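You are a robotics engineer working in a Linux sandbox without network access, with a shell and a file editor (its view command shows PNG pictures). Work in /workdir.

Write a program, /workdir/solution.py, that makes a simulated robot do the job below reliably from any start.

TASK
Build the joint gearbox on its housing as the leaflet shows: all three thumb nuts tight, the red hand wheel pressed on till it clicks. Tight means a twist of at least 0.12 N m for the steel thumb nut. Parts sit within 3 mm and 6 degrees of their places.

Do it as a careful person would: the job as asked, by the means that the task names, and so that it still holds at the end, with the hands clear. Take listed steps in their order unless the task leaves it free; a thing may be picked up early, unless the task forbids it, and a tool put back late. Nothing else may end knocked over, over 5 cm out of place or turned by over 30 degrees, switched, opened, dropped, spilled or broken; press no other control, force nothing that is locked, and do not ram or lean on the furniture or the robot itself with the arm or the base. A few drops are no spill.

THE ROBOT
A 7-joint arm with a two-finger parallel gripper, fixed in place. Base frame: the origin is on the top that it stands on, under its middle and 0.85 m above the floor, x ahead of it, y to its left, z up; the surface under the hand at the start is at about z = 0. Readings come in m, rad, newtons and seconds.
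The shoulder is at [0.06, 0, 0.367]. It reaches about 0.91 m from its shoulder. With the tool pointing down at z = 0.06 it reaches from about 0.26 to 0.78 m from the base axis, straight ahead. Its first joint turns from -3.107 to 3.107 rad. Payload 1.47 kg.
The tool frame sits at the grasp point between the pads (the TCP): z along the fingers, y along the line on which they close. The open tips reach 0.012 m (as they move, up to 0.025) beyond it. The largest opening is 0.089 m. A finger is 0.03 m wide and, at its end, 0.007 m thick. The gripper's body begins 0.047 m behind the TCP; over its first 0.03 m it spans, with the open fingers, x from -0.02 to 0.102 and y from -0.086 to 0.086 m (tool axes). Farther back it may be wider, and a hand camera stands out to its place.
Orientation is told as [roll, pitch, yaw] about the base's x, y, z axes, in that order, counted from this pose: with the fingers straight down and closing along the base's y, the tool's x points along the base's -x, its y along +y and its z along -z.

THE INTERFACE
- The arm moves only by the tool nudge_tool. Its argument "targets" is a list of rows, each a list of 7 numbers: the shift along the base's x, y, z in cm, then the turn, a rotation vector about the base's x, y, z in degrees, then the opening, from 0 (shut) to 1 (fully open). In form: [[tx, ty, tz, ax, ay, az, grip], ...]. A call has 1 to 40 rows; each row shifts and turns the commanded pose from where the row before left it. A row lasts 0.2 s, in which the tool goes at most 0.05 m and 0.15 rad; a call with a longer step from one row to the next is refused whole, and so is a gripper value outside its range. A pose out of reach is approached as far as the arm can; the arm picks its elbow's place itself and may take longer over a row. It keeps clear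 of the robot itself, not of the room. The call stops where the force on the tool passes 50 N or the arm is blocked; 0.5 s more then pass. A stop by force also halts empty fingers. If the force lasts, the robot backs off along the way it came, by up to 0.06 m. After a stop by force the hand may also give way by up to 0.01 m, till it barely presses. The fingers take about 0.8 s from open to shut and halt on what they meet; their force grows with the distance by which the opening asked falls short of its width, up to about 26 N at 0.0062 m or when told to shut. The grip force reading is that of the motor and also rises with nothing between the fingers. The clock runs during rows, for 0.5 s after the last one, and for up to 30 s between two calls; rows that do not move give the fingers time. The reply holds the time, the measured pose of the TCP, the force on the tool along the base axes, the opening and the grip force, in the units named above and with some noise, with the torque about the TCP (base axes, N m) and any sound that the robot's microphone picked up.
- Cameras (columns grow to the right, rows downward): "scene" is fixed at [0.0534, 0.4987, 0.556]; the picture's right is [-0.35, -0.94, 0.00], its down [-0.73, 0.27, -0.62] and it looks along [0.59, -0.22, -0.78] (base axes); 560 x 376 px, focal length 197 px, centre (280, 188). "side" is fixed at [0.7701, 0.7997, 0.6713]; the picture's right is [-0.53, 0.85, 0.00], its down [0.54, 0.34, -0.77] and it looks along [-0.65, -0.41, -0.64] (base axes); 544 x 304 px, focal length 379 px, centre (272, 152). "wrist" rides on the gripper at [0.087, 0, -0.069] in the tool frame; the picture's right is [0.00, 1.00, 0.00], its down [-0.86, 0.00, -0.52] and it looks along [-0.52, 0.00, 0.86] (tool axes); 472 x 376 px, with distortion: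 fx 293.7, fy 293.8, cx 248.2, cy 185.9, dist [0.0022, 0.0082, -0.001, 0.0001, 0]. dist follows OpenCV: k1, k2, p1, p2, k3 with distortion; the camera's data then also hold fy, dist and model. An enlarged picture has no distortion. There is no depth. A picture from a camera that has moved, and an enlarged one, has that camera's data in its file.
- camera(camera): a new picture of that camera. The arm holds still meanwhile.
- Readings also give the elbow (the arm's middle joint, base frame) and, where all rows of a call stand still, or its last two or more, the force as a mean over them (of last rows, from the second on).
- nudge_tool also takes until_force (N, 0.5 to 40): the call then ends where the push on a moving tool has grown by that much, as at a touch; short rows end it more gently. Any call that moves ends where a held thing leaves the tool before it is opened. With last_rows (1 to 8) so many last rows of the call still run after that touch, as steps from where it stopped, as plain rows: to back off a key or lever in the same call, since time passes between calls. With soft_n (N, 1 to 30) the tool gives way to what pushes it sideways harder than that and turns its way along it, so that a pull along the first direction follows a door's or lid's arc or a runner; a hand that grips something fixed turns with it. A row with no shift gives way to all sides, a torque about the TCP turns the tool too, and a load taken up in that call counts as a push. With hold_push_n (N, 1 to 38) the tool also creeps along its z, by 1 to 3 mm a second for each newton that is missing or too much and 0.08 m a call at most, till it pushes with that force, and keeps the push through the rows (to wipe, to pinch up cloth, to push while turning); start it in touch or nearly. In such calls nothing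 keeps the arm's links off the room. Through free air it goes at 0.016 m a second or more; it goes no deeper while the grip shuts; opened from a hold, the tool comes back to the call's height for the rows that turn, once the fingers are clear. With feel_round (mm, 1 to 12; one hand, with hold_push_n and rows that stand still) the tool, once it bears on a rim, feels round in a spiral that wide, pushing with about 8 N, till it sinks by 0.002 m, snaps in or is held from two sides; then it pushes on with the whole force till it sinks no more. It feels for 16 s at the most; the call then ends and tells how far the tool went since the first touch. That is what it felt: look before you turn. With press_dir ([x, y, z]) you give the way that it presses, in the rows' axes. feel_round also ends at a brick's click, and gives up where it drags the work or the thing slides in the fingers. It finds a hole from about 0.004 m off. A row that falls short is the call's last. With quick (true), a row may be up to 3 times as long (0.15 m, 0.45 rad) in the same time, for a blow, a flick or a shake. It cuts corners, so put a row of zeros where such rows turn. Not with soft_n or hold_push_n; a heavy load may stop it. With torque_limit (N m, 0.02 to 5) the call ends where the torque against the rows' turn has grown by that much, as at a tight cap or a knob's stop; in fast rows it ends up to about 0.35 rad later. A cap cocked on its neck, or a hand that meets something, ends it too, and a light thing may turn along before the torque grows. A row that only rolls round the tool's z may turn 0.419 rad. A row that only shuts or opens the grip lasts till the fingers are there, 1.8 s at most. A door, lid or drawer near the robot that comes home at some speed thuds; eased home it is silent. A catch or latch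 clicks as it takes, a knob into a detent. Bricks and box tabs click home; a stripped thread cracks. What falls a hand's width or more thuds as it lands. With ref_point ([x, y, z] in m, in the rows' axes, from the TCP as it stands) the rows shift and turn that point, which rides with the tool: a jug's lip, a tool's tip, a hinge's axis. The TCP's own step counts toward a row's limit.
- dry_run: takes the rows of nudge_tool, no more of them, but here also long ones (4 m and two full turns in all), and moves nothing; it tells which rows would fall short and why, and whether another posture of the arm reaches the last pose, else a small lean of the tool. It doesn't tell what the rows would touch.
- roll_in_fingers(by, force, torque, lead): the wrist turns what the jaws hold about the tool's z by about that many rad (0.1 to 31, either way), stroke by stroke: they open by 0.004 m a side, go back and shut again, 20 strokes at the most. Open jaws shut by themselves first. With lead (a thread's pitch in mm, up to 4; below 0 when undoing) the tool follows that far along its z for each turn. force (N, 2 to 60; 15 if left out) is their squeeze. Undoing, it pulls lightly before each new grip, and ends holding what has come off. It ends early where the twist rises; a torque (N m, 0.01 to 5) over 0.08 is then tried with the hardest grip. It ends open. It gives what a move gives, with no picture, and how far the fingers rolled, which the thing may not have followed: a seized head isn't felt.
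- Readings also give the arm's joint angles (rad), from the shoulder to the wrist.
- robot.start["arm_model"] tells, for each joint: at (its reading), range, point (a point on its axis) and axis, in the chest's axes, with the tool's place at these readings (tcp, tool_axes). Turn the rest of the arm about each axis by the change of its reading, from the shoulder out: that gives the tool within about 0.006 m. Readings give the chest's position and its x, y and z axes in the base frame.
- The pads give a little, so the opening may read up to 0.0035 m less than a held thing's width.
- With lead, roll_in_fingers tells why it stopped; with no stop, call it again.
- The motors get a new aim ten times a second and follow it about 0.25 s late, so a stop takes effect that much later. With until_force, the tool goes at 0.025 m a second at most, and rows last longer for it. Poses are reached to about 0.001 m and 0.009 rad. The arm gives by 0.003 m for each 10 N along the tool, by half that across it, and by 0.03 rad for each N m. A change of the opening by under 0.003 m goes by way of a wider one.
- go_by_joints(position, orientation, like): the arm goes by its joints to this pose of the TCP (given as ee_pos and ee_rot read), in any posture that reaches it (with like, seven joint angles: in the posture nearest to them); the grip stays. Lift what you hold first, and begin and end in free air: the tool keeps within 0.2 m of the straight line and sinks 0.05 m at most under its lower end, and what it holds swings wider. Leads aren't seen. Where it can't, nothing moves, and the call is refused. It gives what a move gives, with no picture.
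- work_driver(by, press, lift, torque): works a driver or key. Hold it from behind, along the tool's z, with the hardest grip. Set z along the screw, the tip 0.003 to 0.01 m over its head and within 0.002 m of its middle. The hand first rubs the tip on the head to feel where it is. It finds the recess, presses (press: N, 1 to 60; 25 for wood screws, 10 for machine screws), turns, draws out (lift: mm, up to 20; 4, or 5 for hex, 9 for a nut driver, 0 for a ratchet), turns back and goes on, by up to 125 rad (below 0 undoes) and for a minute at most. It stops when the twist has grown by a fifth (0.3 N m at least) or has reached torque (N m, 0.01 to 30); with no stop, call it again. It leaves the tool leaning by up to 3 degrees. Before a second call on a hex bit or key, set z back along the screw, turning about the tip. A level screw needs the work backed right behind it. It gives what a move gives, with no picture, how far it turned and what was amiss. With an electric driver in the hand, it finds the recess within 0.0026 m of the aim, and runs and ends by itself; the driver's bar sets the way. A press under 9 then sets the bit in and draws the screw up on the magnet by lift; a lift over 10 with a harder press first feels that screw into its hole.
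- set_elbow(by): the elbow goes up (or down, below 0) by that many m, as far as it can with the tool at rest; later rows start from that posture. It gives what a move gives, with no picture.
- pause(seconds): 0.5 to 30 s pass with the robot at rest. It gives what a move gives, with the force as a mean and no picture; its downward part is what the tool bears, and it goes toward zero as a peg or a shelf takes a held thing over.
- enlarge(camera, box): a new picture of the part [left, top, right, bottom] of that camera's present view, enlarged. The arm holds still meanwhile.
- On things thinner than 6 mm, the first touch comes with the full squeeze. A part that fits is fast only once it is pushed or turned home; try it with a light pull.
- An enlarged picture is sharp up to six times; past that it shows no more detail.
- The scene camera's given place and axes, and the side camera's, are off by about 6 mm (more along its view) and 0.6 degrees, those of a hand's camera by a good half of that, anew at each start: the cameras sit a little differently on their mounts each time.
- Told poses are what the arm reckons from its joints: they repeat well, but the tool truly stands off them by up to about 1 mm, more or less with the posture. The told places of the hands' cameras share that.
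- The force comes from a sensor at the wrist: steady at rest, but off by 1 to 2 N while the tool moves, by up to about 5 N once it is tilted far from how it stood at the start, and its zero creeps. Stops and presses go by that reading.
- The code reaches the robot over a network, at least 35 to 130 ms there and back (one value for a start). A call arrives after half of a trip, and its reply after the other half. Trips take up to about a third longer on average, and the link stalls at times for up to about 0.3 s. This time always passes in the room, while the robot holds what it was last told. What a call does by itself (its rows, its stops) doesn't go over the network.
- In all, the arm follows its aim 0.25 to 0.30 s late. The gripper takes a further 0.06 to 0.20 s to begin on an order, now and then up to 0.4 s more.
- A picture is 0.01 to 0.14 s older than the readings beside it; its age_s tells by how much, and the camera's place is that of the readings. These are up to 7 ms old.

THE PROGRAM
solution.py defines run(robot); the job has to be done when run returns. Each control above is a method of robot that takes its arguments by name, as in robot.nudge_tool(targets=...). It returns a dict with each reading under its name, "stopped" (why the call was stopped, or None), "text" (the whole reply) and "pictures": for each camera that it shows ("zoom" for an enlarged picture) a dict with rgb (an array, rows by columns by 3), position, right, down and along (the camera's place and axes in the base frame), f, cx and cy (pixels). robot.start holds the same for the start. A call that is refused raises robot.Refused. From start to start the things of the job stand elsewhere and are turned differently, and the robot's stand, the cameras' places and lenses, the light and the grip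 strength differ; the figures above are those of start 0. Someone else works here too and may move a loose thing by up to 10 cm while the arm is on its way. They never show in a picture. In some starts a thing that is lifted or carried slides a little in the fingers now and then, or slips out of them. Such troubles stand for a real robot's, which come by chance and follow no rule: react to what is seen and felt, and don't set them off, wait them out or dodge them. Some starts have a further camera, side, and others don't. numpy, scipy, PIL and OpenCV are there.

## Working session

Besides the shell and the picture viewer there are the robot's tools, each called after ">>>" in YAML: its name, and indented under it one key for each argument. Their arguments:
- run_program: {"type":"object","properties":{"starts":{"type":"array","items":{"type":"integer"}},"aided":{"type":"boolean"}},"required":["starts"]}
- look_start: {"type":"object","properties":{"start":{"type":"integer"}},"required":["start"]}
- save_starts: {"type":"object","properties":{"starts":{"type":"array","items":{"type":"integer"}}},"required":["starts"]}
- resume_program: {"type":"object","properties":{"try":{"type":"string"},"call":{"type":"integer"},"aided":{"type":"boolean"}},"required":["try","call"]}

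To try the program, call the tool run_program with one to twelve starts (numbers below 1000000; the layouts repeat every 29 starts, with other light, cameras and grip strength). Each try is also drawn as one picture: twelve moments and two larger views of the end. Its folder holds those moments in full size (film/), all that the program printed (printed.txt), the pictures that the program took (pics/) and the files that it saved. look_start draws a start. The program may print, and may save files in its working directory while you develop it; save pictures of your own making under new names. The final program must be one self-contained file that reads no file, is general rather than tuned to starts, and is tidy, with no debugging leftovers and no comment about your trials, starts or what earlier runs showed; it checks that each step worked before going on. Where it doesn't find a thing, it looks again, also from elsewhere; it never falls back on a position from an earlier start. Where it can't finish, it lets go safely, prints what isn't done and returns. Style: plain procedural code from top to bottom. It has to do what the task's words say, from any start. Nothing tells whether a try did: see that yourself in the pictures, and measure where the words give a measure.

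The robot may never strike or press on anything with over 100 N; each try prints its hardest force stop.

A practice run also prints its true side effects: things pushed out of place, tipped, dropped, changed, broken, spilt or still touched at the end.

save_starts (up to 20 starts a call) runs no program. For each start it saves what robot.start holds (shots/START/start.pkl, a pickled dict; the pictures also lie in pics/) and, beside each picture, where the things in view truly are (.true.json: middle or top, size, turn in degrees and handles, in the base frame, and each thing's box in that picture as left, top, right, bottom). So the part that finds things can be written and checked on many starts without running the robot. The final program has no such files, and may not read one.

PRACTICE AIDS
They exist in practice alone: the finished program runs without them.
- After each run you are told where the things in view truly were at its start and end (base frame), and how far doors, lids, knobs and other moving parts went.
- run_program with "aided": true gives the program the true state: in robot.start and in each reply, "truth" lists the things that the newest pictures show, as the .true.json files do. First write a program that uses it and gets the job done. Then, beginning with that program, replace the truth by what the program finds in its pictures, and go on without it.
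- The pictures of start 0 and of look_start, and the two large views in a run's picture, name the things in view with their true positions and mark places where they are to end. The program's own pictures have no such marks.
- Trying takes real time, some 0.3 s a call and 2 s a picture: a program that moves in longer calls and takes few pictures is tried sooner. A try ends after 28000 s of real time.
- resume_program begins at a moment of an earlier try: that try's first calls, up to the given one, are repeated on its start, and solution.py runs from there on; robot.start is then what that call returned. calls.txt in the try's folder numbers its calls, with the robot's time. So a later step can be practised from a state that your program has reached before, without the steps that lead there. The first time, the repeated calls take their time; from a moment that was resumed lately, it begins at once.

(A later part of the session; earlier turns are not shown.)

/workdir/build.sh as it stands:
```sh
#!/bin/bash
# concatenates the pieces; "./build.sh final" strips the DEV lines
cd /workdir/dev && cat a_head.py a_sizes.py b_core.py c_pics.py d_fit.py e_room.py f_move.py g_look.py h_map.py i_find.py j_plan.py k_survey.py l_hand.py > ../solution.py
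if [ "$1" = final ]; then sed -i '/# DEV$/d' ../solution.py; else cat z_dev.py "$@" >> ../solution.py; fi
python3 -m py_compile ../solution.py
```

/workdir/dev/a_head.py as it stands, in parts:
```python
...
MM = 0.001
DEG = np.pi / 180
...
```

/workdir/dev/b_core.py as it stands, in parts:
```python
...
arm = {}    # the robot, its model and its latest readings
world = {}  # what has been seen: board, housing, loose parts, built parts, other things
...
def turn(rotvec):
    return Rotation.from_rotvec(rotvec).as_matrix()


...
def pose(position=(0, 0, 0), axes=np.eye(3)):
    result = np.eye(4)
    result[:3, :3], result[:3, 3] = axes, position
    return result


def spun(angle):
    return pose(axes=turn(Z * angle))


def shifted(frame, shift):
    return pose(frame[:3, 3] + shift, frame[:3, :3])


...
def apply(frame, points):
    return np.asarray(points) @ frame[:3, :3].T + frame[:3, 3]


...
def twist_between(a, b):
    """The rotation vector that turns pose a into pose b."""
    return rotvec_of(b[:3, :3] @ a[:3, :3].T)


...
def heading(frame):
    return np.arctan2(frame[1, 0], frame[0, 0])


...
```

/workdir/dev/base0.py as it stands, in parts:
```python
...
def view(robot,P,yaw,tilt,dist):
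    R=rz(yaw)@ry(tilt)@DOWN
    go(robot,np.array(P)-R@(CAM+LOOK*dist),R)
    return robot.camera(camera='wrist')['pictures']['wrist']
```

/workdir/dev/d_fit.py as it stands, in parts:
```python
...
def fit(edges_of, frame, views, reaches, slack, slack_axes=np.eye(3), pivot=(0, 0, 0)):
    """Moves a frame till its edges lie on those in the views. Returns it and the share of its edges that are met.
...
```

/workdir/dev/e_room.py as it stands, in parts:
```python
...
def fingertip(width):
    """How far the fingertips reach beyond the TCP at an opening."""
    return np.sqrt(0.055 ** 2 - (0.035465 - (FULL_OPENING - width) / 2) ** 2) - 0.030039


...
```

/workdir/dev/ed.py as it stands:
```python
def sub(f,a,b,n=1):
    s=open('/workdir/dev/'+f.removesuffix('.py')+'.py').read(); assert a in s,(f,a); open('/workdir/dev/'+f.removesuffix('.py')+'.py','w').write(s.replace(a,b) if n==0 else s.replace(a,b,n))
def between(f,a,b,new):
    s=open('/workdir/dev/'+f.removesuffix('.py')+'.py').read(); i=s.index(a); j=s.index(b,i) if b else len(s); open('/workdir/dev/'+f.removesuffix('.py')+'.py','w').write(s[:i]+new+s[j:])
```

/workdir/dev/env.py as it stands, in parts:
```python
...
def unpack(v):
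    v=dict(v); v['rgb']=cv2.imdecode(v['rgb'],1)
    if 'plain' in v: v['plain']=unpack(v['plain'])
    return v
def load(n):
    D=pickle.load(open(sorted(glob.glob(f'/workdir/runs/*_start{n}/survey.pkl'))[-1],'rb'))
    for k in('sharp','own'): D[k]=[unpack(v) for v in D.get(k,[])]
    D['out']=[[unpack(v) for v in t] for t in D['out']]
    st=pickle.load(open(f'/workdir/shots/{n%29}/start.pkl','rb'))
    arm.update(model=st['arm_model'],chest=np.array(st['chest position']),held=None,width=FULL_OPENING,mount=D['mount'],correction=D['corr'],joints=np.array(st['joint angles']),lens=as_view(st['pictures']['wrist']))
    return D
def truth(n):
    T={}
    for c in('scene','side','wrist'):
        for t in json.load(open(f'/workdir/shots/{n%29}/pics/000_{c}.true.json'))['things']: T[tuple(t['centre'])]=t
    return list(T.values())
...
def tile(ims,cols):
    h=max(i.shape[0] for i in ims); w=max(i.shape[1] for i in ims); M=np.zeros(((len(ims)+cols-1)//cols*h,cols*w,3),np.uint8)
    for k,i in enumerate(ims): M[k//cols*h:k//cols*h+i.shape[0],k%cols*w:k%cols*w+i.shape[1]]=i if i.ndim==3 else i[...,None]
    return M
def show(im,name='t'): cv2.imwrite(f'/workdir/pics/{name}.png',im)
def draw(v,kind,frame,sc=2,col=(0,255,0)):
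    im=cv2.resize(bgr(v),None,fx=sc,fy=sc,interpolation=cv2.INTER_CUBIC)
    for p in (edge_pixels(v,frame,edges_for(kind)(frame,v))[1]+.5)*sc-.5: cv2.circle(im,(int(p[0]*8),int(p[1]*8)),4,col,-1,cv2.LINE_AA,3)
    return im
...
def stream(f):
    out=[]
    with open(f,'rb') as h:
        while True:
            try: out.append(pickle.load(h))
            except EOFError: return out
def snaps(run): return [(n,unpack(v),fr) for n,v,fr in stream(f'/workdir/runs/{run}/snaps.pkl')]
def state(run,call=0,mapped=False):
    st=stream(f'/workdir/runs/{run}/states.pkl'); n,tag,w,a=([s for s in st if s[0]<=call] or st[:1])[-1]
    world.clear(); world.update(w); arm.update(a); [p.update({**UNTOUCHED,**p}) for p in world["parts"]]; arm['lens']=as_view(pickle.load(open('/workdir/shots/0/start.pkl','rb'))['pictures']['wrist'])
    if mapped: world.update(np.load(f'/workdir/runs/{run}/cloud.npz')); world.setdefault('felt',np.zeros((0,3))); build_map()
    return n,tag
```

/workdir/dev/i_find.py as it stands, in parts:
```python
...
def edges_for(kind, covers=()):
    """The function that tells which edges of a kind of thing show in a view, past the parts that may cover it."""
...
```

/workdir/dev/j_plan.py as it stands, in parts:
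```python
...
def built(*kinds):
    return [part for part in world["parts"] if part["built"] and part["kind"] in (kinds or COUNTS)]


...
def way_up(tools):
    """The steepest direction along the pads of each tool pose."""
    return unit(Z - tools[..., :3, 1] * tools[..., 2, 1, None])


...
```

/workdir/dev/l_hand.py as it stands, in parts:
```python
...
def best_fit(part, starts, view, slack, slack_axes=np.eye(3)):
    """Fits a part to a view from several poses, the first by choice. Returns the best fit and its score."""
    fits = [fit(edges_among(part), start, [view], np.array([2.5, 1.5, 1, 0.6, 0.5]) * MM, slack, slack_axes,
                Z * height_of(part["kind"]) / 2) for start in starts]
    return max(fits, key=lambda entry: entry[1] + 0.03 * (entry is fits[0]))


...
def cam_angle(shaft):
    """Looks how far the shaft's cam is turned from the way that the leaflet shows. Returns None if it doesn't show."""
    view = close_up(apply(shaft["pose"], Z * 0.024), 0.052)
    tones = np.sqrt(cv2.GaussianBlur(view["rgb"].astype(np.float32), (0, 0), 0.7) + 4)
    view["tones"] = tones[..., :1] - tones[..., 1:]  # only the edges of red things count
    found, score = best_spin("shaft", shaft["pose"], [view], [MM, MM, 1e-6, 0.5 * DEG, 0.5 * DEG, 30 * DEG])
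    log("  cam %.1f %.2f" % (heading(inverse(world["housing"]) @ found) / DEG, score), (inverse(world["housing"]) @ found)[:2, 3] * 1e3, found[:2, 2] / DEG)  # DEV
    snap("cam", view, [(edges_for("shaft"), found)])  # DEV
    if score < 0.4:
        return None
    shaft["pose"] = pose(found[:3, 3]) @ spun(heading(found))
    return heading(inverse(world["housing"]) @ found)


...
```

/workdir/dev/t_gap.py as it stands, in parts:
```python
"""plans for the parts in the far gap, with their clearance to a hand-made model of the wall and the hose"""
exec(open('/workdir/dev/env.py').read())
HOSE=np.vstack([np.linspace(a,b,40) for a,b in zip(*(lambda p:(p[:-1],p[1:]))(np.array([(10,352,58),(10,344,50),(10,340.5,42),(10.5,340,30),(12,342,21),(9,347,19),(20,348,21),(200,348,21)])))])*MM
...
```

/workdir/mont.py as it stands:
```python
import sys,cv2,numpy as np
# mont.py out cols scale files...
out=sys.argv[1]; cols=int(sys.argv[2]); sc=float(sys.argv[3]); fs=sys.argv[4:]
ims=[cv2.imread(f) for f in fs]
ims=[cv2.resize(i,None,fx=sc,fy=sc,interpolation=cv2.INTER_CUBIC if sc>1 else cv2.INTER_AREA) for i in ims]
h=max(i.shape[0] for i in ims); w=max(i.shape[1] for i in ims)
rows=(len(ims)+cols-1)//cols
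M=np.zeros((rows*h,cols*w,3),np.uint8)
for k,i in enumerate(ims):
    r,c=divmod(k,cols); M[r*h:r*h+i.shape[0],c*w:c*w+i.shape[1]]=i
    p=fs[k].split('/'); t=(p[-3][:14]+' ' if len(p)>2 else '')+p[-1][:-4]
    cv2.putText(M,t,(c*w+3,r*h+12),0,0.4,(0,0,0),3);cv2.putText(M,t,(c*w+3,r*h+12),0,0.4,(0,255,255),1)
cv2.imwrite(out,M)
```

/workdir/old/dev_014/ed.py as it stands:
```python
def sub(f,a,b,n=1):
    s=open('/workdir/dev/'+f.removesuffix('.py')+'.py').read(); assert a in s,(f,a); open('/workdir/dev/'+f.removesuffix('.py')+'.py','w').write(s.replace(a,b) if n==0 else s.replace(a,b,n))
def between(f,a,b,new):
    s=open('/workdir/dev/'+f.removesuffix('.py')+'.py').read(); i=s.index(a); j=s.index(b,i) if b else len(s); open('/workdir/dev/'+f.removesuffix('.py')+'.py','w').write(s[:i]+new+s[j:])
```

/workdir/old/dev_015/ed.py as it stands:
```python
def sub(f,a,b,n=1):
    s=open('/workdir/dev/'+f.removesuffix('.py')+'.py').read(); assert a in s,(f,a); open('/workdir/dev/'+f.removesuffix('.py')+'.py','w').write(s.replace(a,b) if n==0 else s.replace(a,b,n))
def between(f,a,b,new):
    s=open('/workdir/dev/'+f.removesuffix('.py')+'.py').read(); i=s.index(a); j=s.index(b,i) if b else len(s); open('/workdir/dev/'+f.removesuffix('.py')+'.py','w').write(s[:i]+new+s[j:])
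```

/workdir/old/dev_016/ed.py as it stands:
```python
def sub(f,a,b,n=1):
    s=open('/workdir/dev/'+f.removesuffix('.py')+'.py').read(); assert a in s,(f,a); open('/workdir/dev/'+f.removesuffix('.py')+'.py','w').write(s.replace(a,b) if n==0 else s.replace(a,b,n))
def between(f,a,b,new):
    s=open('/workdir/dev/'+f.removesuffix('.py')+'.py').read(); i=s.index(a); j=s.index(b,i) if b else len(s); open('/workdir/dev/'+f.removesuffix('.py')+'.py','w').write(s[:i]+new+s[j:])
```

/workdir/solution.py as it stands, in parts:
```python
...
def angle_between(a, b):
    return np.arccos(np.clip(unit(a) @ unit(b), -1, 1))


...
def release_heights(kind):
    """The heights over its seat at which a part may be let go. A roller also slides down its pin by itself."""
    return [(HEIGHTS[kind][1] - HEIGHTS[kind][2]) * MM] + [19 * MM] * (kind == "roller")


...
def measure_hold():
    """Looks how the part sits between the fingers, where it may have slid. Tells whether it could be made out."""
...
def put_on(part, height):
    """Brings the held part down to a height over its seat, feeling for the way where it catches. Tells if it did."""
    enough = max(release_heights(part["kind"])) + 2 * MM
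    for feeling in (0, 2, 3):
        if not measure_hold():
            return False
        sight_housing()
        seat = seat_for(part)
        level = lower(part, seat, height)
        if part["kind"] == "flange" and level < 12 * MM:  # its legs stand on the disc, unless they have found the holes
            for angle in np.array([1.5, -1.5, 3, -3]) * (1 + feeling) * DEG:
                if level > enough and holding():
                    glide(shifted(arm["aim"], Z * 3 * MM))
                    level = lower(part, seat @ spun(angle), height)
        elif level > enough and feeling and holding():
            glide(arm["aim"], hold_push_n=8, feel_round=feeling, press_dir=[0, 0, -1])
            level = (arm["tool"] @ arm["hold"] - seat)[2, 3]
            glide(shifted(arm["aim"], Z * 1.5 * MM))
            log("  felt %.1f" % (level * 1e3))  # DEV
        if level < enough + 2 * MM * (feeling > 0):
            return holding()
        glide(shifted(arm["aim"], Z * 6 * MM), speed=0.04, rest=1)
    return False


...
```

View /workdir/runs/016_start124/film.png

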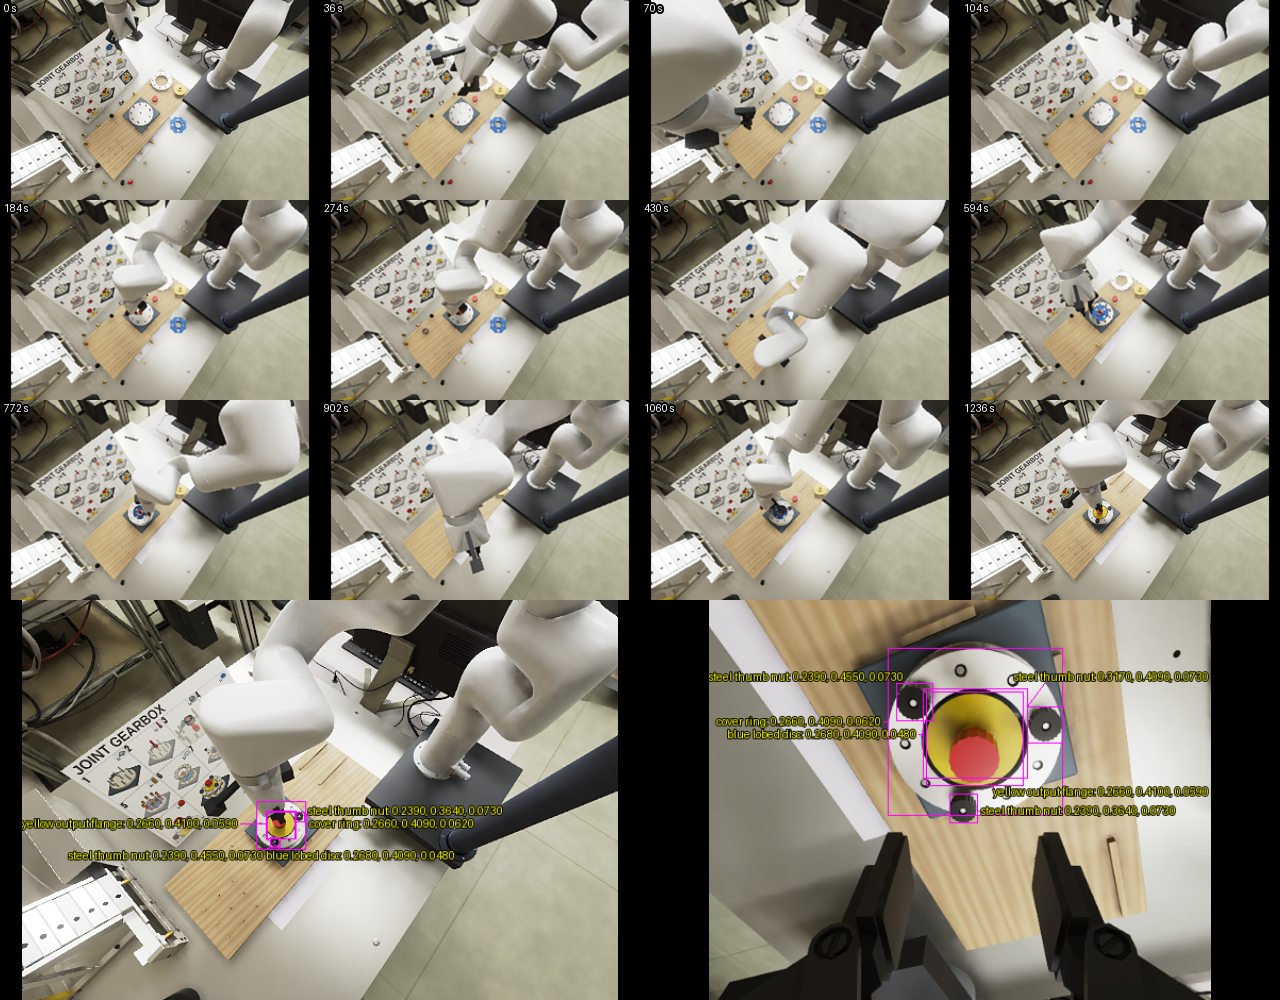

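```bash
cd /workdir && sed -n '/^def best_spin/,/^def /p' dev/i_find.py; sed -n '/^def edges_for/,/^def /p' dev/*.py | head -30; cat > /tmp/e0.py <<'E'
exec(open('/workdir/dev/env.py').read())
import re
out=[]
for n in (109,91,127,124,133,135,119,121,126,143,139,137):
    r=f'016_start{n}'
    T=stream('runs/'+r+'/truth.pkl')
    def things(t):
        if isinstance(t,dict): t=t.get('things') or sum((things(v) for v in t.values()),[])
        return list(t)
    sh=[(c,x) for c,t in T for x in things(t) if 'shaft' in x['name']]
    for name,v,fr in stream(f'runs/{r}/snaps.pkl'):
        if name.endswith('_cam'):
            c=int(name[1:5]); state(r,c); out.append((n,c,unpack(v),fr[0],[y for k,y in sh if k<=c][-1],dict(world),{k:x for k,x in arm.items()}))
pickle.dump(out,open('/tmp/cams.pkl','wb'))
ims=[]
for n,c,v,f,t,w,a in out:
    world.update(w); arm.update(a)
    if built('disc') and n in(124,119,109): 
        im=draw(v,'shaft',f,2)[60:660,170:770]; cv2.putText(im,'%d %.1f/%g tilt %g'%(n,heading(f)/DEG,t['yaw'],t['tilt']),(5,20),0,.7,(0,255,255),2); ims.append(cv2.resize(im,(480,480)))
show(tile(ims,3))
E
python3 /tmp/e0.py
```

```text
def best_spin(kind, frame, views, slack):
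    """Fits a part at several turns about its axis and keeps the best."""
    spins = np.arange(8) * REPEATS[kind] / 8 if kind in REPEATS else [0]
    return max((fit(edges_for(kind), frame @ spun(spin), views, np.array([2.5, 1.5, 1, 0.7]) * MM, slack,
                    frame[:3, :3], Z * height_of(kind) / 2) for spin in spins), key=lambda entry: entry[1])


def level_under(point):
def edges_for(kind, covers=()):
    """The function that tells which edges of a kind of thing show in a view, past the parts that may cover it."""
    def edges_of(frame, view):
        eye = view["camera"][:3, 3]
        edges = outline(SHAPES[kind], apply(inverse(frame), eye))
        for part in covers:
            local = inverse(part["pose"])
            edges = edges[~behind_rounds(solid_of(part["kind"]), apply(local @ frame, edges[:, :3]), apply(local, eye))]
        return edges[shows(view, apply(frame, edges[:, :3]))]
    return edges_of


def cut_out(view, kind, place):
```

View /workdir/pics/t.png

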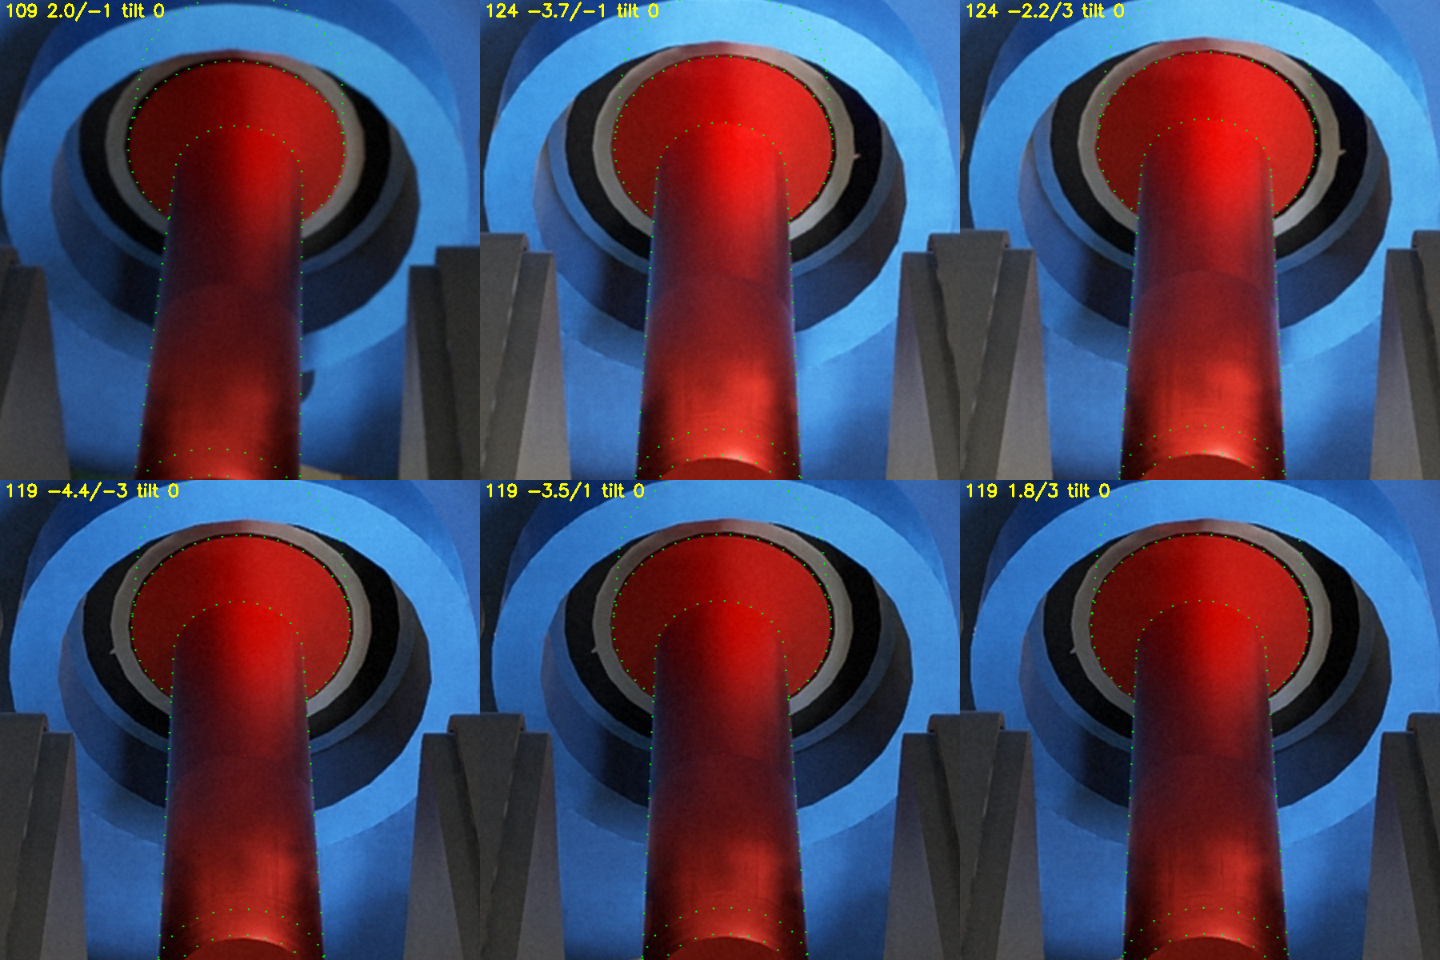

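```bash
cd /workdir && cat > /tmp/e1.py <<'E'
exec(open('/workdir/dev/env.py').read())
D=pickle.load(open('/tmp/cams.pkl','rb'))
def run(label,zmin,zmax,tilt,reach,mode):
    E={0:[],1:[]}; SC=[]
    for n,c,v,f,t,w,a in D:
        world.update(w); arm.update(a); v=dict(v)
        tones = np.sqrt(cv2.GaussianBlur(v["rgb"].astype(np.float32), (0, 0), 0.7) + 4)
        if mode==0: v["tones"] = tones[..., :1] - tones[..., 1:]
        elif mode==1: v['tones']=tones
        else: v['tones']=np.repeat((tones[..., :1] - tones[..., 1:2]).clip(0,3),2,-1)
        def ed(fr,vw):
            e=edges_for('shaft')(fr,vw); return e[(e[:,2]>zmin*MM)&(e[:,2]<zmax*MM)]
        f0=pose(f[:3,3])@spun(heading(f))
        g,s=fit(ed,f0,[v],np.array(reach)*MM,[MM,MM,1e-6,tilt*DEG,tilt*DEG,30*DEG],f0[:3,:3],Z*0.026)
        E[len(built('disc'))].append(heading(g)/DEG-t['yaw']); SC.append(s)
    print(label,zmin,zmax,tilt,reach,mode,*['%.1f±%.1f max %.1f |'%(np.mean(e),np.std(e),np.abs(e).max()) for e in E.values()],'%.2f'%min(SC))
for mode in (0,1,2):
  for zmin,zmax in ((-1,99),(11.5,99),(11.5,35)):
    for reach in ([1,.7,.7],[.7,.4,.3,.3]):
        run('',zmin,zmax,.5,reach,mode)
E
python3 /tmp/e1.py
```

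```text
 -1 99 0.5 [1, 0.7, 0.7] 0 1.0±0.7 max 3.0 | -1.8±2.2 max 6.3 | 0.71
 -1 99 0.5 [0.7, 0.4, 0.3, 0.3] 0 1.6±1.5 max 4.8 | -2.2±2.4 max 7.2 | 0.68
 11.5 99 0.5 [1, 0.7, 0.7] 0 1.2±0.9 max 3.7 | -1.8±2.3 max 6.2 | 0.76
 11.5 99 0.5 [0.7, 0.4, 0.3, 0.3] 0 2.9±1.8 max 6.7 | -2.3±2.3 max 7.1 | 0.69
 11.5 35 0.5 [1, 0.7, 0.7] 0 1.2±1.1 max 3.5 | -2.0±2.3 max 6.5 | 0.83
 11.5 35 0.5 [0.7, 0.4, 0.3, 0.3] 0 3.7±1.5 max 6.5 | -2.7±2.3 max 7.0 | 0.80
 -1 99 0.5 [1, 0.7, 0.7] 1 -0.1±0.4 max 0.9 | -1.7±3.1 max 8.7 | 0.75
 -1 99 0.5 [0.7, 0.4, 0.3, 0.3] 1 0.4±0.6 max 1.7 | -0.9±2.5 max 9.2 | 0.73
 11.5 99 0.5 [1, 0.7, 0.7] 1 0.3±0.4 max 1.1 | -1.9±3.0 max 8.9 | 0.84
 11.5 99 0.5 [0.7, 0.4, 0.3, 0.3] 1 1.4±1.0 max 3.4 | -1.8±3.3 max 11.1 | 0.82
 11.5 35 0.5 [1, 0.7, 0.7] 1 0.3±0.5 max 1.3 | -2.2±3.2 max 9.2 | 0.84
 11.5 35 0.5 [0.7, 0.4, 0.3, 0.3] 1 1.4±0.9 max 3.4 | -1.1±2.5 max 10.9 | 0.81
 -1 99 0.5 [1, 0.7, 0.7] 2 -0.7±0.8 max 3.1 | -2.3±1.6 max 5.1 | 0.49
 -1 99 0.5 [0.7, 0.4, 0.3, 0.3] 2 -1.5±1.4 max 5.5 | -4.3±2.1 max 10.1 | 0.44
 11.5 99 0.5 [1, 0.7, 0.7] 2 -0.7±0.6 max 2.2 | -2.6±1.7 max 5.8 | 0.56
 11.5 99 0.5 [0.7, 0.4, 0.3, 0.3] 2 -1.3±1.3 max 5.5 | -4.4±2.6 max 10.9 | 0.49
 11.5 35 0.5 [1, 0.7, 0.7] 2 -0.9±0.7 max 2.6 | -3.0±1.9 max 6.3 | 0.54
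 11.5 35 0.5 [0.7, 0.4, 0.3, 0.3] 2 -0.9±1.4 max 4.9 | -4.2±1.8 max 8.1 | 0.51
```

```bash
cd /workdir && python3 - <<'E'
s=open('/tmp/e1.py').read()
s=s.replace("        def ed(","""        L=cv2.GaussianBlur(v["rgb"].astype(np.float32), (0, 0), 0.7)
        if mode==3: v['tones']=(L[...,:1]-L[...,1:])/15
        if mode==4: v['tones']=(L[...,:1]-L[...,1:]).clip(0)/15
        if mode==5: v['tones']=(L[...,:1]**2-L[...,1:]**2)/2000
        if mode==6: v['tones']=(L[...,:1]-0.5*L[...,1:])/15
        if mode==7: v['tones']=(L[...,:1]**2-0.5*L[...,1:]**2)/2000
        def ed(""").replace("for mode in (0,1,2)","for mode in (3,4,5,6,7)").replace(",(11.5,35))",")").replace(",[.7,.4,.3,.3])",",)")
open('/tmp/e1.py','w').write(s)
E
python3 /tmp/e1.py
```

```text
 -1 99 0.5 [1, 0.7, 0.7] 3 -1.4±1.3 max 3.3 | -0.8±0.9 max 2.7 | 0.71
 11.5 99 0.5 [1, 0.7, 0.7] 3 -1.6±1.1 max 3.3 | -0.8±0.9 max 2.7 | 0.66
 -1 99 0.5 [1, 0.7, 0.7] 4 -1.4±1.3 max 3.3 | -1.0±0.9 max 2.7 | 0.63
 11.5 99 0.5 [1, 0.7, 0.7] 4 -1.6±1.1 max 3.3 | -1.0±0.9 max 2.7 | 0.66
 -1 99 0.5 [1, 0.7, 0.7] 5 -1.0±0.5 max 2.1 | -0.3±0.8 max 1.8 | 0.71
 11.5 99 0.5 [1, 0.7, 0.7] 5 -1.3±0.8 max 2.6 | -0.3±0.7 max 1.6 | 0.70
 -1 99 0.5 [1, 0.7, 0.7] 6 -0.5±0.7 max 1.8 | -0.4±1.1 max 3.0 | 0.66
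 11.5 99 0.5 [1, 0.7, 0.7] 6 2.9±1.1 max 5.1 | -0.4±1.1 max 3.0 | 0.63
 -1 99 0.5 [1, 0.7, 0.7] 7 -0.1±0.5 max 1.0 | 0.1±0.9 max 1.6 | 0.72
 11.5 99 0.5 [1, 0.7, 0.7] 7 0.1±0.5 max 1.2 | 0.1±0.9 max 1.7 | 0.74
```

```bash
cd /workdir && python3 - <<'E'
exec(open('dev/ed.py').read())
sub('l_hand','''    tones = np.sqrt(cv2.GaussianBlur(view["rgb"].astype(np.float32), (0, 0), 0.7) + 4)
    view["tones"] = tones[..., :1] - tones[..., 1:]  # only the edges of red things count
''','''    light = cv2.GaussianBlur(view["rgb"].astype(np.float32), (0, 0), 0.7) ** 2 / 2000
    view["tones"] = light[..., :1] - light[..., 1:] / 2  # the edges of bright red things count most
''')
E
./build.sh; cat > /tmp/e2.py <<'E'
exec(open('/workdir/dev/env.py').read())
S.log=lambda *a:print(a[0],end=' '); S.snap=lambda *a:0
for n,t in zip((122,89,100,84,87,72,83,78,99,132),(3,2,0,-2,6,2,5,7,4,-3)):
    r=f'015_start{n}'
    name,v,fr=[e for e in stream(f'runs/{r}/snaps.pkl') if e[0].endswith('_cam')][-1]
    state(r,int(name[1:5])); v=unpack(v); S.close_up=lambda *a:v
    cam_angle(built('shaft')[0]); print('truth',t)
for n,c,v,f,t,w,a in pickle.load(open('/tmp/cams.pkl','rb')):
    world.update(w); arm.update(a); S.close_up=lambda *a:v; cam_angle(dict(built('shaft')[0])); print('/',t['yaw'],end=';')
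E
python3 /tmp/e2.py
```

```text
  cam 5.4 0.86 truth 3
  cam 3.8 0.85 truth 2
  cam 0.2 0.78 truth 0
  cam -2.4 0.84 truth -2
  cam 5.9 0.87 truth 6
  cam 4.2 0.80 truth 2
  cam 6.1 0.83 truth 5
  cam 7.6 0.77 truth 7
  cam 5.4 0.73 truth 4
  cam -4.1 0.83 truth -3
  cam -8.3 0.73 / -8.0;  cam -0.7 0.75 / -1.0;  cam -0.9 0.74 / -1.0;  cam 1.7 0.82 / 2.0;  cam 1.4 0.81 / 1.0;  cam -0.6 0.90 / 0.0;  cam 1.3 0.82 / 1.0;  cam 3.9 0.93 / 4.0;  cam -0.7 0.91 / 0.0;  cam -0.6 0.92 / 0.0;  cam -1.0 0.92 / 0.0;  cam -0.7 0.92 / 0.0;  cam -2.8 0.87 / -1.0;  cam 3.5 0.85 / 3.0;  cam 4.3 0.90 / 4.0;  cam -1.0 0.88 / 0.0;  cam -1.6 0.85 / 0.0;  cam 2.2 0.84 / 3.0;  cam 3.1 0.86 / 3.0;  cam -1.3 0.83 / -1.0;  cam -1.4 0.82 / -1.0;  cam 3.2 0.83 / 3.0;  cam -1.6 0.87 / -1.0;  cam -4.7 0.84 / -3.0;  cam -0.8 0.84 / 1.0;  cam 2.8 0.82 / 3.0;  cam -3.7 0.80 / -3.0;  cam -0.6 0.81 / -1.0;  cam 0.9 0.76 / -1.0;  cam 2.2 0.76 / 2.0;  cam -0.7 0.82 / 0.0;  cam 4.1 0.78 / 4.0;  cam 0.3 0.80 / 0.0;  cam 1.7 0.90 / 2.0;  cam -2.8 0.88 / -3.0;  cam -8.3 0.80 / -7.0;  cam 0.2 0.81 / 0.0;  cam 5.1 0.81 / 4.0;  cam 3.4 0.90 / 3.0;  cam -0.6 0.89 / 0.0;  cam -0.0 0.82 / 0.0;  cam 3.5 0.83 / 3.0;  cam -0.8 0.87 / 0.0;  cam -0.5 0.86 / 0.0;  cam 0.1 0.87 / 0.0;  cam 12.2 0.82 / 11.0;  cam 6.6 0.83 / 5.0;  cam 0.7 0.84 / 0.0;
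```

```bash
cd /workdir && awk -F'|' '($1>=714 && $1<=781)' runs/016_start124/log.txt | cut -c1-330 | grep -v sight; echo; awk -F'|' '($1>=417 && $1<=443)' runs/016_start137/log.txt | cut -c1-200| grep -v sight; ls runs/016_start91/s05[0-9]*.jpg runs/016_start124/s07[1-5]*hold*
```

```text
714|1993   still [] 0
714|2001 LOOKED for nut [0.25 0.73 0.  ] 0.13 4 [('n', 0.7, array([247., 734.,   7.]), 0)]
714|2007 NUT [-16.77 324.77   7.  ] tilt 0  lean 45 slant 45 cost 12.0
716|2021   refused it found no way there; nothing moved [ 0.96  0.78  0.02  1.1   0.59  1.31 -1.83] [ 1.36  0.95  0.    1.45  1.79  0.15 -1.95]
720|2028  close nut 0.83 0.79 [-0.58  0.26 -0.  ] [ 0. -0.  0.]
723|2042  grip 21.3 of 21.6 [-0.39 -0.13  0.34] [ 0.13 -0.41  0.15]
726|2060   rows [ 2.11  0.56 -0.98  2.46  2.67  0.49 -2.29] [ 0.97  0.53  0.    2.68 -0.08 -0.86 -0.01]
728|2063  hold nut 0.74 [-3.39  0.01  3.95] [-0.01  2.66 -0.  ] w 20.9
731|2074   send {'until_force': 8} err [ 0.41 -0.35 13.54] F [-0.4 -1.1  0.6] w 20.9 joints allow a turn about the tool's z of: [6.109, -1.222] / stopped in row 7: the force on the tool changed by as much as was asked; the commanded pose now lies on the row's line, as far along as the tool got
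731|2074   over 19.0 [ 0.41 -0.35] [-0.4 -1.1  0.6]
733|2078  hold nut 0.76 [-0.    0.1   0.36] [-0.12 -0.03 -0.  ] w 20.9
736|2085   send {'until_force': 8} err [ 0.7   0.17 14.28] F [-0.1 -0.3  0.6] w 20.9 joints allow a turn about the tool's z of: [6.109, -1.222] / stopped in row 5: the force on the tool changed by as much as was asked; the commanded pose now lies on the row's line, as far along as the tool got
736|2085   over 19.8 [0.7  0.17] [-0.1 -0.3  0.6]
737|2147   send {'hold_push_n': 8, 'feel_round': 2, 'press_dir': [0, 0, -1]} err [-1.1  -1.03 -8.4 ] F [-1.07 -2.78  7.19] w 20.9 joints allow a turn about the tool's z of: [6.109, -1.047] / the tool went since the first touch: [-0.0018, -0.0011, -0.0082] / stopped in row 1: it sank and bears again, or is held from two sides; th
738|2152   felt 11.3
740|2156  hold nut 0.76 [0.34 0.12 0.24] [-0.05  4.08  0.01] w 20.9
743|2163   send {'until_force': 8} err [-0.88 -0.64 12.43] F [-0.5 -0.6  0.5] w 20.9 joints allow a turn about the tool's z of: [6.109, -1.222] / stopped in row 3: the force on the tool changed by as much as was asked; the commanded pose now lies on the row's line, as far along as the tool got
743|2163   over 17.9 [-0.88 -0.64] [-0.5 -0.6  0.5]
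744|2184   send {'hold_push_n': 8, 'feel_round': 3, 'press_dir': [0, 0, -1]} err [-0.58 -1.24 -7.  ] F [-1.3  -1.78  5.93] w 20.9 joints allow a turn about the tool's z of: [6.109, -1.222] / the tool went since the first touch: [-0.0001, -0.0009, -0.0067] / stopped in row 1: it sank and bears again, or is held from two sides; th
745|2189   felt 11.0
748|2203   rows [ 2.12  0.34 -0.98  2.41  2.34  0.2  -2.08] [ 0.96  0.23  0.    2.72 -0.14 -0.49  0.05]
749|2215   rows [ 2.37  0.03 -0.73  2.57  0.04  0.55 -2.24] [ 1.63  0.02  0.    2.57  0.    0.55 -2.22]
750|2224   HEARD ['heard: thud']
750|2224   send {} err [-72.32 -74.81  44.26] F [ 0.2 -0.5 -0.1] w 0.0 joints allow a turn about the tool's z of: [5.236, -0.698] / heard: thud / stopped in row 11: the held thing left the tool; the commanded pose is now the measured one
751|2226   rows [ 2.02  0.38 -0.61  2.28  0.83  0.65 -2.37] [ 1.22  0.61  0.    2.04  1.33  0.61 -2.32]
781|2257   still [] 0
781|2262 LOOKED for nut [0.1  0.46 0.  ] 0.13 4 [('n', 0.83, array([129., 487.,  11.]), 90)]
781|2264 NUT [-135.97   77.43   10.89] tilt 91 STAGE 90 lean 91 slant 0 cost 10.1

417|1333  seat roller 0.98 [ 0.02 -0.04  0.4 ] [-0.18  0.05 -0.01] misfit 0.0
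417|1339 ROLLER [132.54 336.8   10.  ] tilt 0  lean 30 slant 30 cost 5.9
421|1349  close roller 1.00 0.92 [-0.54 -0.15 -0.  ] [ 0. -0.  0.]
423|1354   send {'until_force': 8} err [-0.32 -0.24  1.94] F [-0.3 -1.1  0.5] w 20.7 joints allow a turn about the tool's z of: [3.665, -3.142] / stopped in row 9: the force on the tool changed by as 
423|1354   TOUCHED known 0.6 mapped 2.1 [116.54 346.93  18.28]
424|1356  grip 13.7 of 14.0 [-0.21 -0.24 -0.25] [-0.32 -0.24  1.94]
427|1369   rows [ 2.38  0.79 -0.98  2.15  0.2   0.62  1.62] [ 1.41  0.47  0.    2.1  -0.77  0.8   2.28]
429|1371  hold roller 0.95 [ 1.4   0.59 -1.65] [-1.17 -8.17 -0.53] w 13.7
432|1380   send {'until_force': 8} err [ 0.21  0.95 40.36] F [-0.2  0.2 -0.2] w 13.7 joints allow a turn about the tool's z of: [0.0, -5.411] / stopped in row 8: the force on the tool changed by as mu
432|1380   over 39.9 [0.21 0.95] [-0.2  0.2 -0.2]
434|1384  hold roller 0.97 [-0.07 -0.13  0.41] [ 0.24 -2.01  0.04] w 13.7
437|1392   send {'until_force': 8} err [-0.02  1.26 40.52] F [0.4 0.1 0.1] w 13.7 joints allow a turn about the tool's z of: [0.0, -5.411] / stopped in row 6: the force on the tool changed by as much 
437|1392   over 40.0 [-0.02  1.26] [0.4 0.1 0.1]
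438|1437   send {'hold_push_n': 8, 'feel_round': 2, 'press_dir': [0, 0, -1]} err [ -0.52   0.66 -41.2 ] F [ 0.64 -0.3   4.86] w 13.2 joints allow a turn about the tool's z of: [0.175, -5.585] / the to
439|1442   felt -0.8
443|1448  seat roller 1.00 [ 0.13 -0.1   0.26] [0.27 0.36 0.  ] misfit 0.0
443|1450 ROLLER [140.83 232.11   7.18] tilt 89 STAGE 90 lean 105 slant 16 cost 6.5
runs/016_start124/s0728_hold_nut.jpg
runs/016_start124/s0733_hold_nut.jpg
runs/016_start124/s0740_hold_nut.jpg
runs/016_start91/s0503_sight.jpg
runs/016_start91/s0504_seat_roller.jpg
runs/016_start91/s0509_close_roller.jpg
runs/016_start91/s0545_close_roller.jpg
runs/016_start91/s0585_close_roller.jpg
```

```bash
cd /workdir && A=runs/016_start124; python3 mont.py pics/t.png 3 0.7 $A/s0720_close_nut.jpg $A/s0728_hold_nut.jpg $A/s0733_hold_nut.jpg $A/s0740_hold_nut.jpg runs/015_start89/s0519_hold_nut.jpg runs/015_start89/s0524_hold_nut.jpg
```

```text
(no output)
```

View /workdir/pics/t.png

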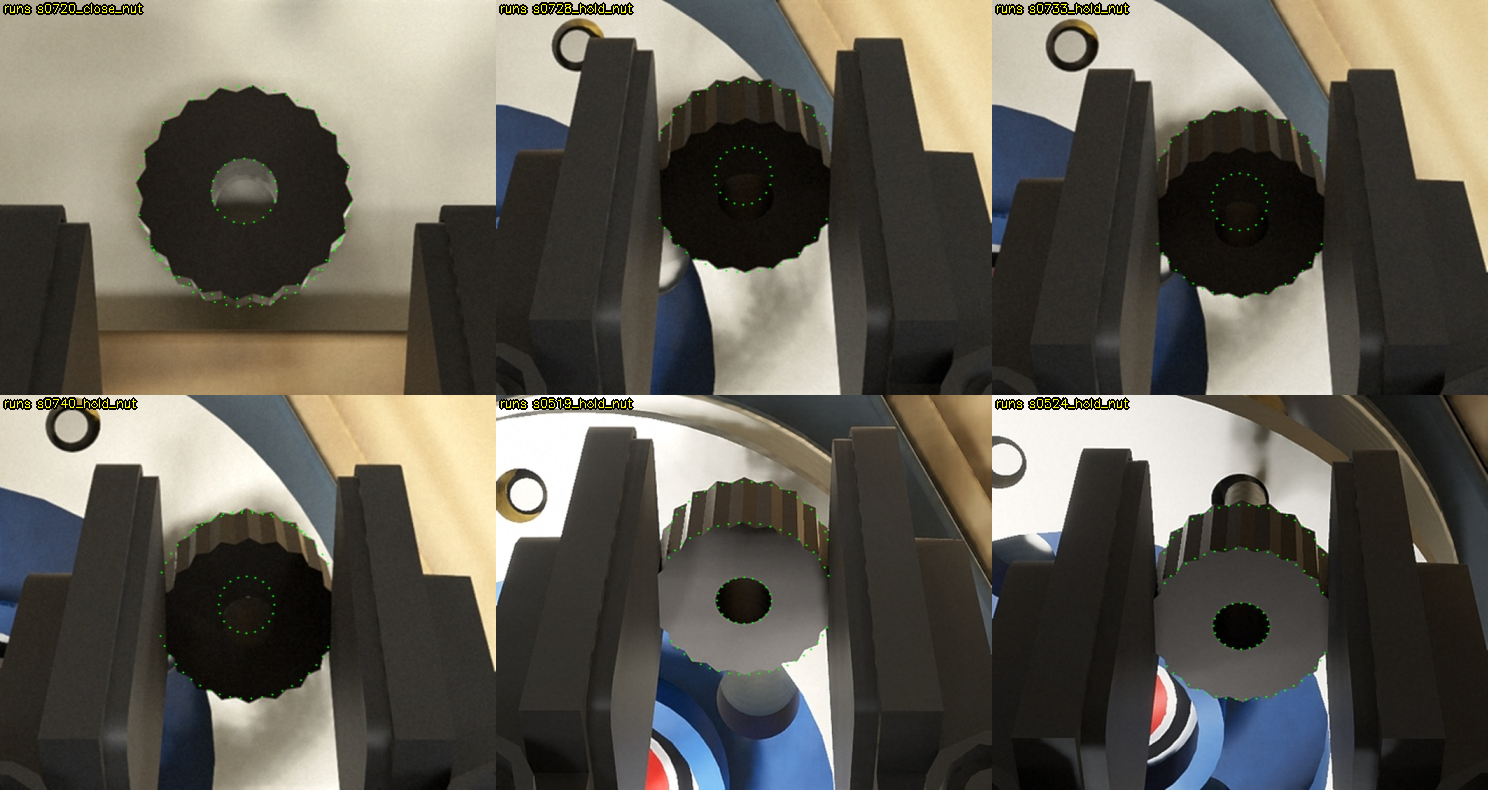

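```bash
cd /workdir && cat > /tmp/f.py <<'E'
exec(open('/workdir/dev/env.py').read())
N=0
for r in sorted(glob.glob('runs/01[56]_*'))[int(sys.argv[1])::2]:
    r=r[5:]
    if not os.path.exists(f'runs/{r}/snaps.pkl'): continue
    for name,v,fr in stream(f'runs/{r}/snaps.pkl'):
        if '_hold_' not in name: continue
        kind=name.split('_')[-1]; state(r,int(name[1:5])); v=unpack(v); N+=1
        part={'kind':kind,'pose':fr[0]}; T=v['tool']
        up, across = way_up(T), T[:3, 1]
        pinch = apply(T, Z * (fingertip(v["width"]) - 5 * MM))
        def go(sw):
            starts = [pose(pinch - up * slide * MM, turn(across * swivel * DEG)) @ shifted(part["pose"], -pinch) for swivel in sw for slide in (0, -4, 4, 8, 12)[:1 if sw==(0,) else 5]]
            return best_fit(part, starts, v, [0.3 * MM, 0.3 * MM, 1.5 * MM, 1 * DEG, 4 * DEG, 2 * DEG],np.column_stack([np.cross(across, up), across, up]))
        f0,s0=go((0,))
        if s0>.93: continue
        f,s=go((-25,25,-40,40))
        d=twist_between(f0,f)@across/DEG
        if s>s0-.03 and abs(d)>6: print(r,name,'%.2f %.2f %.0f'%(s0,s,d),flush=True)
print(N)
E
(python3 /tmp/f.py 0 & python3 /tmp/f.py 1; wait)
```

```text
016_start124 s0728_hold_nut 0.76 0.74 -39
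215
214
```

```bash
cd /workdir && python3 - <<'E'
exec(open('dev/ed.py').read())
sub('l_hand','''    enough = max(release_heights(part["kind"])) + 2 * MM
    for feeling in (0, 2, 3):
        if not measure_hold():
''','''    enough, planned = max(release_heights(part["kind"])) + 2 * MM, arm["hold"]
    for feeling in (0, 2, 3):
        if not measure_hold() or angle_between(planned[:3, 2], arm["hold"][:3, 2]) > 20 * DEG:
''')
E
cat build.sh; ./build.sh final; wc solution.py; awk 'length>120 {print FILENAME":"NR": "$0}' solution.py; python3 - <<'E'
import ast,re,collections
s=open('/workdir/solution.py').read(); t=ast.parse(s)
loads=collections.Counter(n.id for n in ast.walk(t) if isinstance(n,ast.Name) and isinstance(n.ctx,ast.Load))
defs=[n.name for n in t.body if isinstance(n,ast.FunctionDef)]+[x.id for n in t.body if isinstance(n,ast.Assign) for tg in n.targets for x in ast.walk(tg) if isinstance(x,ast.Name)]+[a.asname or a.name for n in t.body if isinstance(n,(ast.Import,ast.ImportFrom)) for a in n.names]
print('unused',[d for d in defs if not loads[d]]); print('dups',[d for d,c in collections.Counter(defs).items() if c>1])
import builtins
for f in [n for n in t.body if isinstance(n,ast.FunctionDef)]:
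    st={n.id for n in ast.walk(f) if isinstance(n,ast.Name) and isinstance(n.ctx,ast.Store)}|{n.arg for n in ast.walk(f) if isinstance(n,ast.arg)}|{n.name for n in ast.walk(f) if isinstance(n,ast.FunctionDef) and n is not f}
    ld={n.id for n in ast.walk(f) if isinstance(n,ast.Name) and isinstance(n.ctx,ast.Load)}
    u=[x for x in st-ld if x!='_']; m=[x for x in ld-st-set(defs) if not hasattr(builtins,x)]; sh=[x for x in st&set(defs)]
    if u or m or sh: print(f.name,'unused',u,'missing',m,'shadows',sh)
print(re.findall(r'\n\n\n\n+',s).__len__())
E
```

```text
#!/bin/bash
# concatenates the pieces; "./build.sh final" strips the DEV lines
cd /workdir/dev && cat a_head.py a_sizes.py b_core.py c_pics.py d_fit.py e_room.py f_move.py g_look.py h_map.py i_find.py j_plan.py k_survey.py l_hand.py > ../solution.py
if [ "$1" = final ]; then sed -i '/# DEV$/d' ../solution.py; else cat z_dev.py "$@" >> ../solution.py; fi
python3 -m py_compile ../solution.py
  2173  14139 109367 solution.py
solution.py:94: # How far a part keeps outwards of its seat at some heights over it: the bearing clear of the shaft, a roller of the disc.
solution.py:447:     boxes = [[(-17, half - 0.5, tip - 20), (17, half + 9, tip + 1)], [(-17, half - 0.5, -60), (17, half + 16, tip - 15)],
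solution.py:457:              for x in range(-16, 17, 4 if up in (9, 22) else 8) for share in ((0, 0.35, 0.7, 1) if abs(x) == 16 else (0, 1))]
solution.py:1030:         cv2.fillConvexPoly(mask, cv2.convexHull((16 * project(view, apply(frame, rims))[0]).astype(np.int32)), 1, shift=4)
solution.py:1515:             tools, costs, misses, joints, shift = tools[keep], costs[keep], misses[keep], joints[keep], along * step / 100
solution.py:1610:     eyes = [(0.07 * (-1) ** k, y, EYE_HEIGHT) for k, y in enumerate([-0.26, -0.26, -0.14, -0.05, 0.05, 0.14, 0.28, 0.28])]
solution.py:1613:     for target in np.array([(-0.25, 0.25, 0.08), (0.05, 0.45, 0.08), (0.3, 0.15, 0.08), (0.3, -0.15, 0.08), (0.05, -0.45, 0.08)]):
solution.py:1636:     """Looks from several sides for the parts that are missing or have moved round a place. Tells if one is of a kind."""
solution.py:1874:     if np.linalg.norm(apply(tool - way["tool"], Z * 0.02)) > leeway or np.linalg.norm(twist_between(tool, way["tool"])) > 40 * leeway:
unused ['run']
dups []
identify unused [] missing [] shadows ['loose']
build unused [] missing ['refusal'] shadows []
1
```

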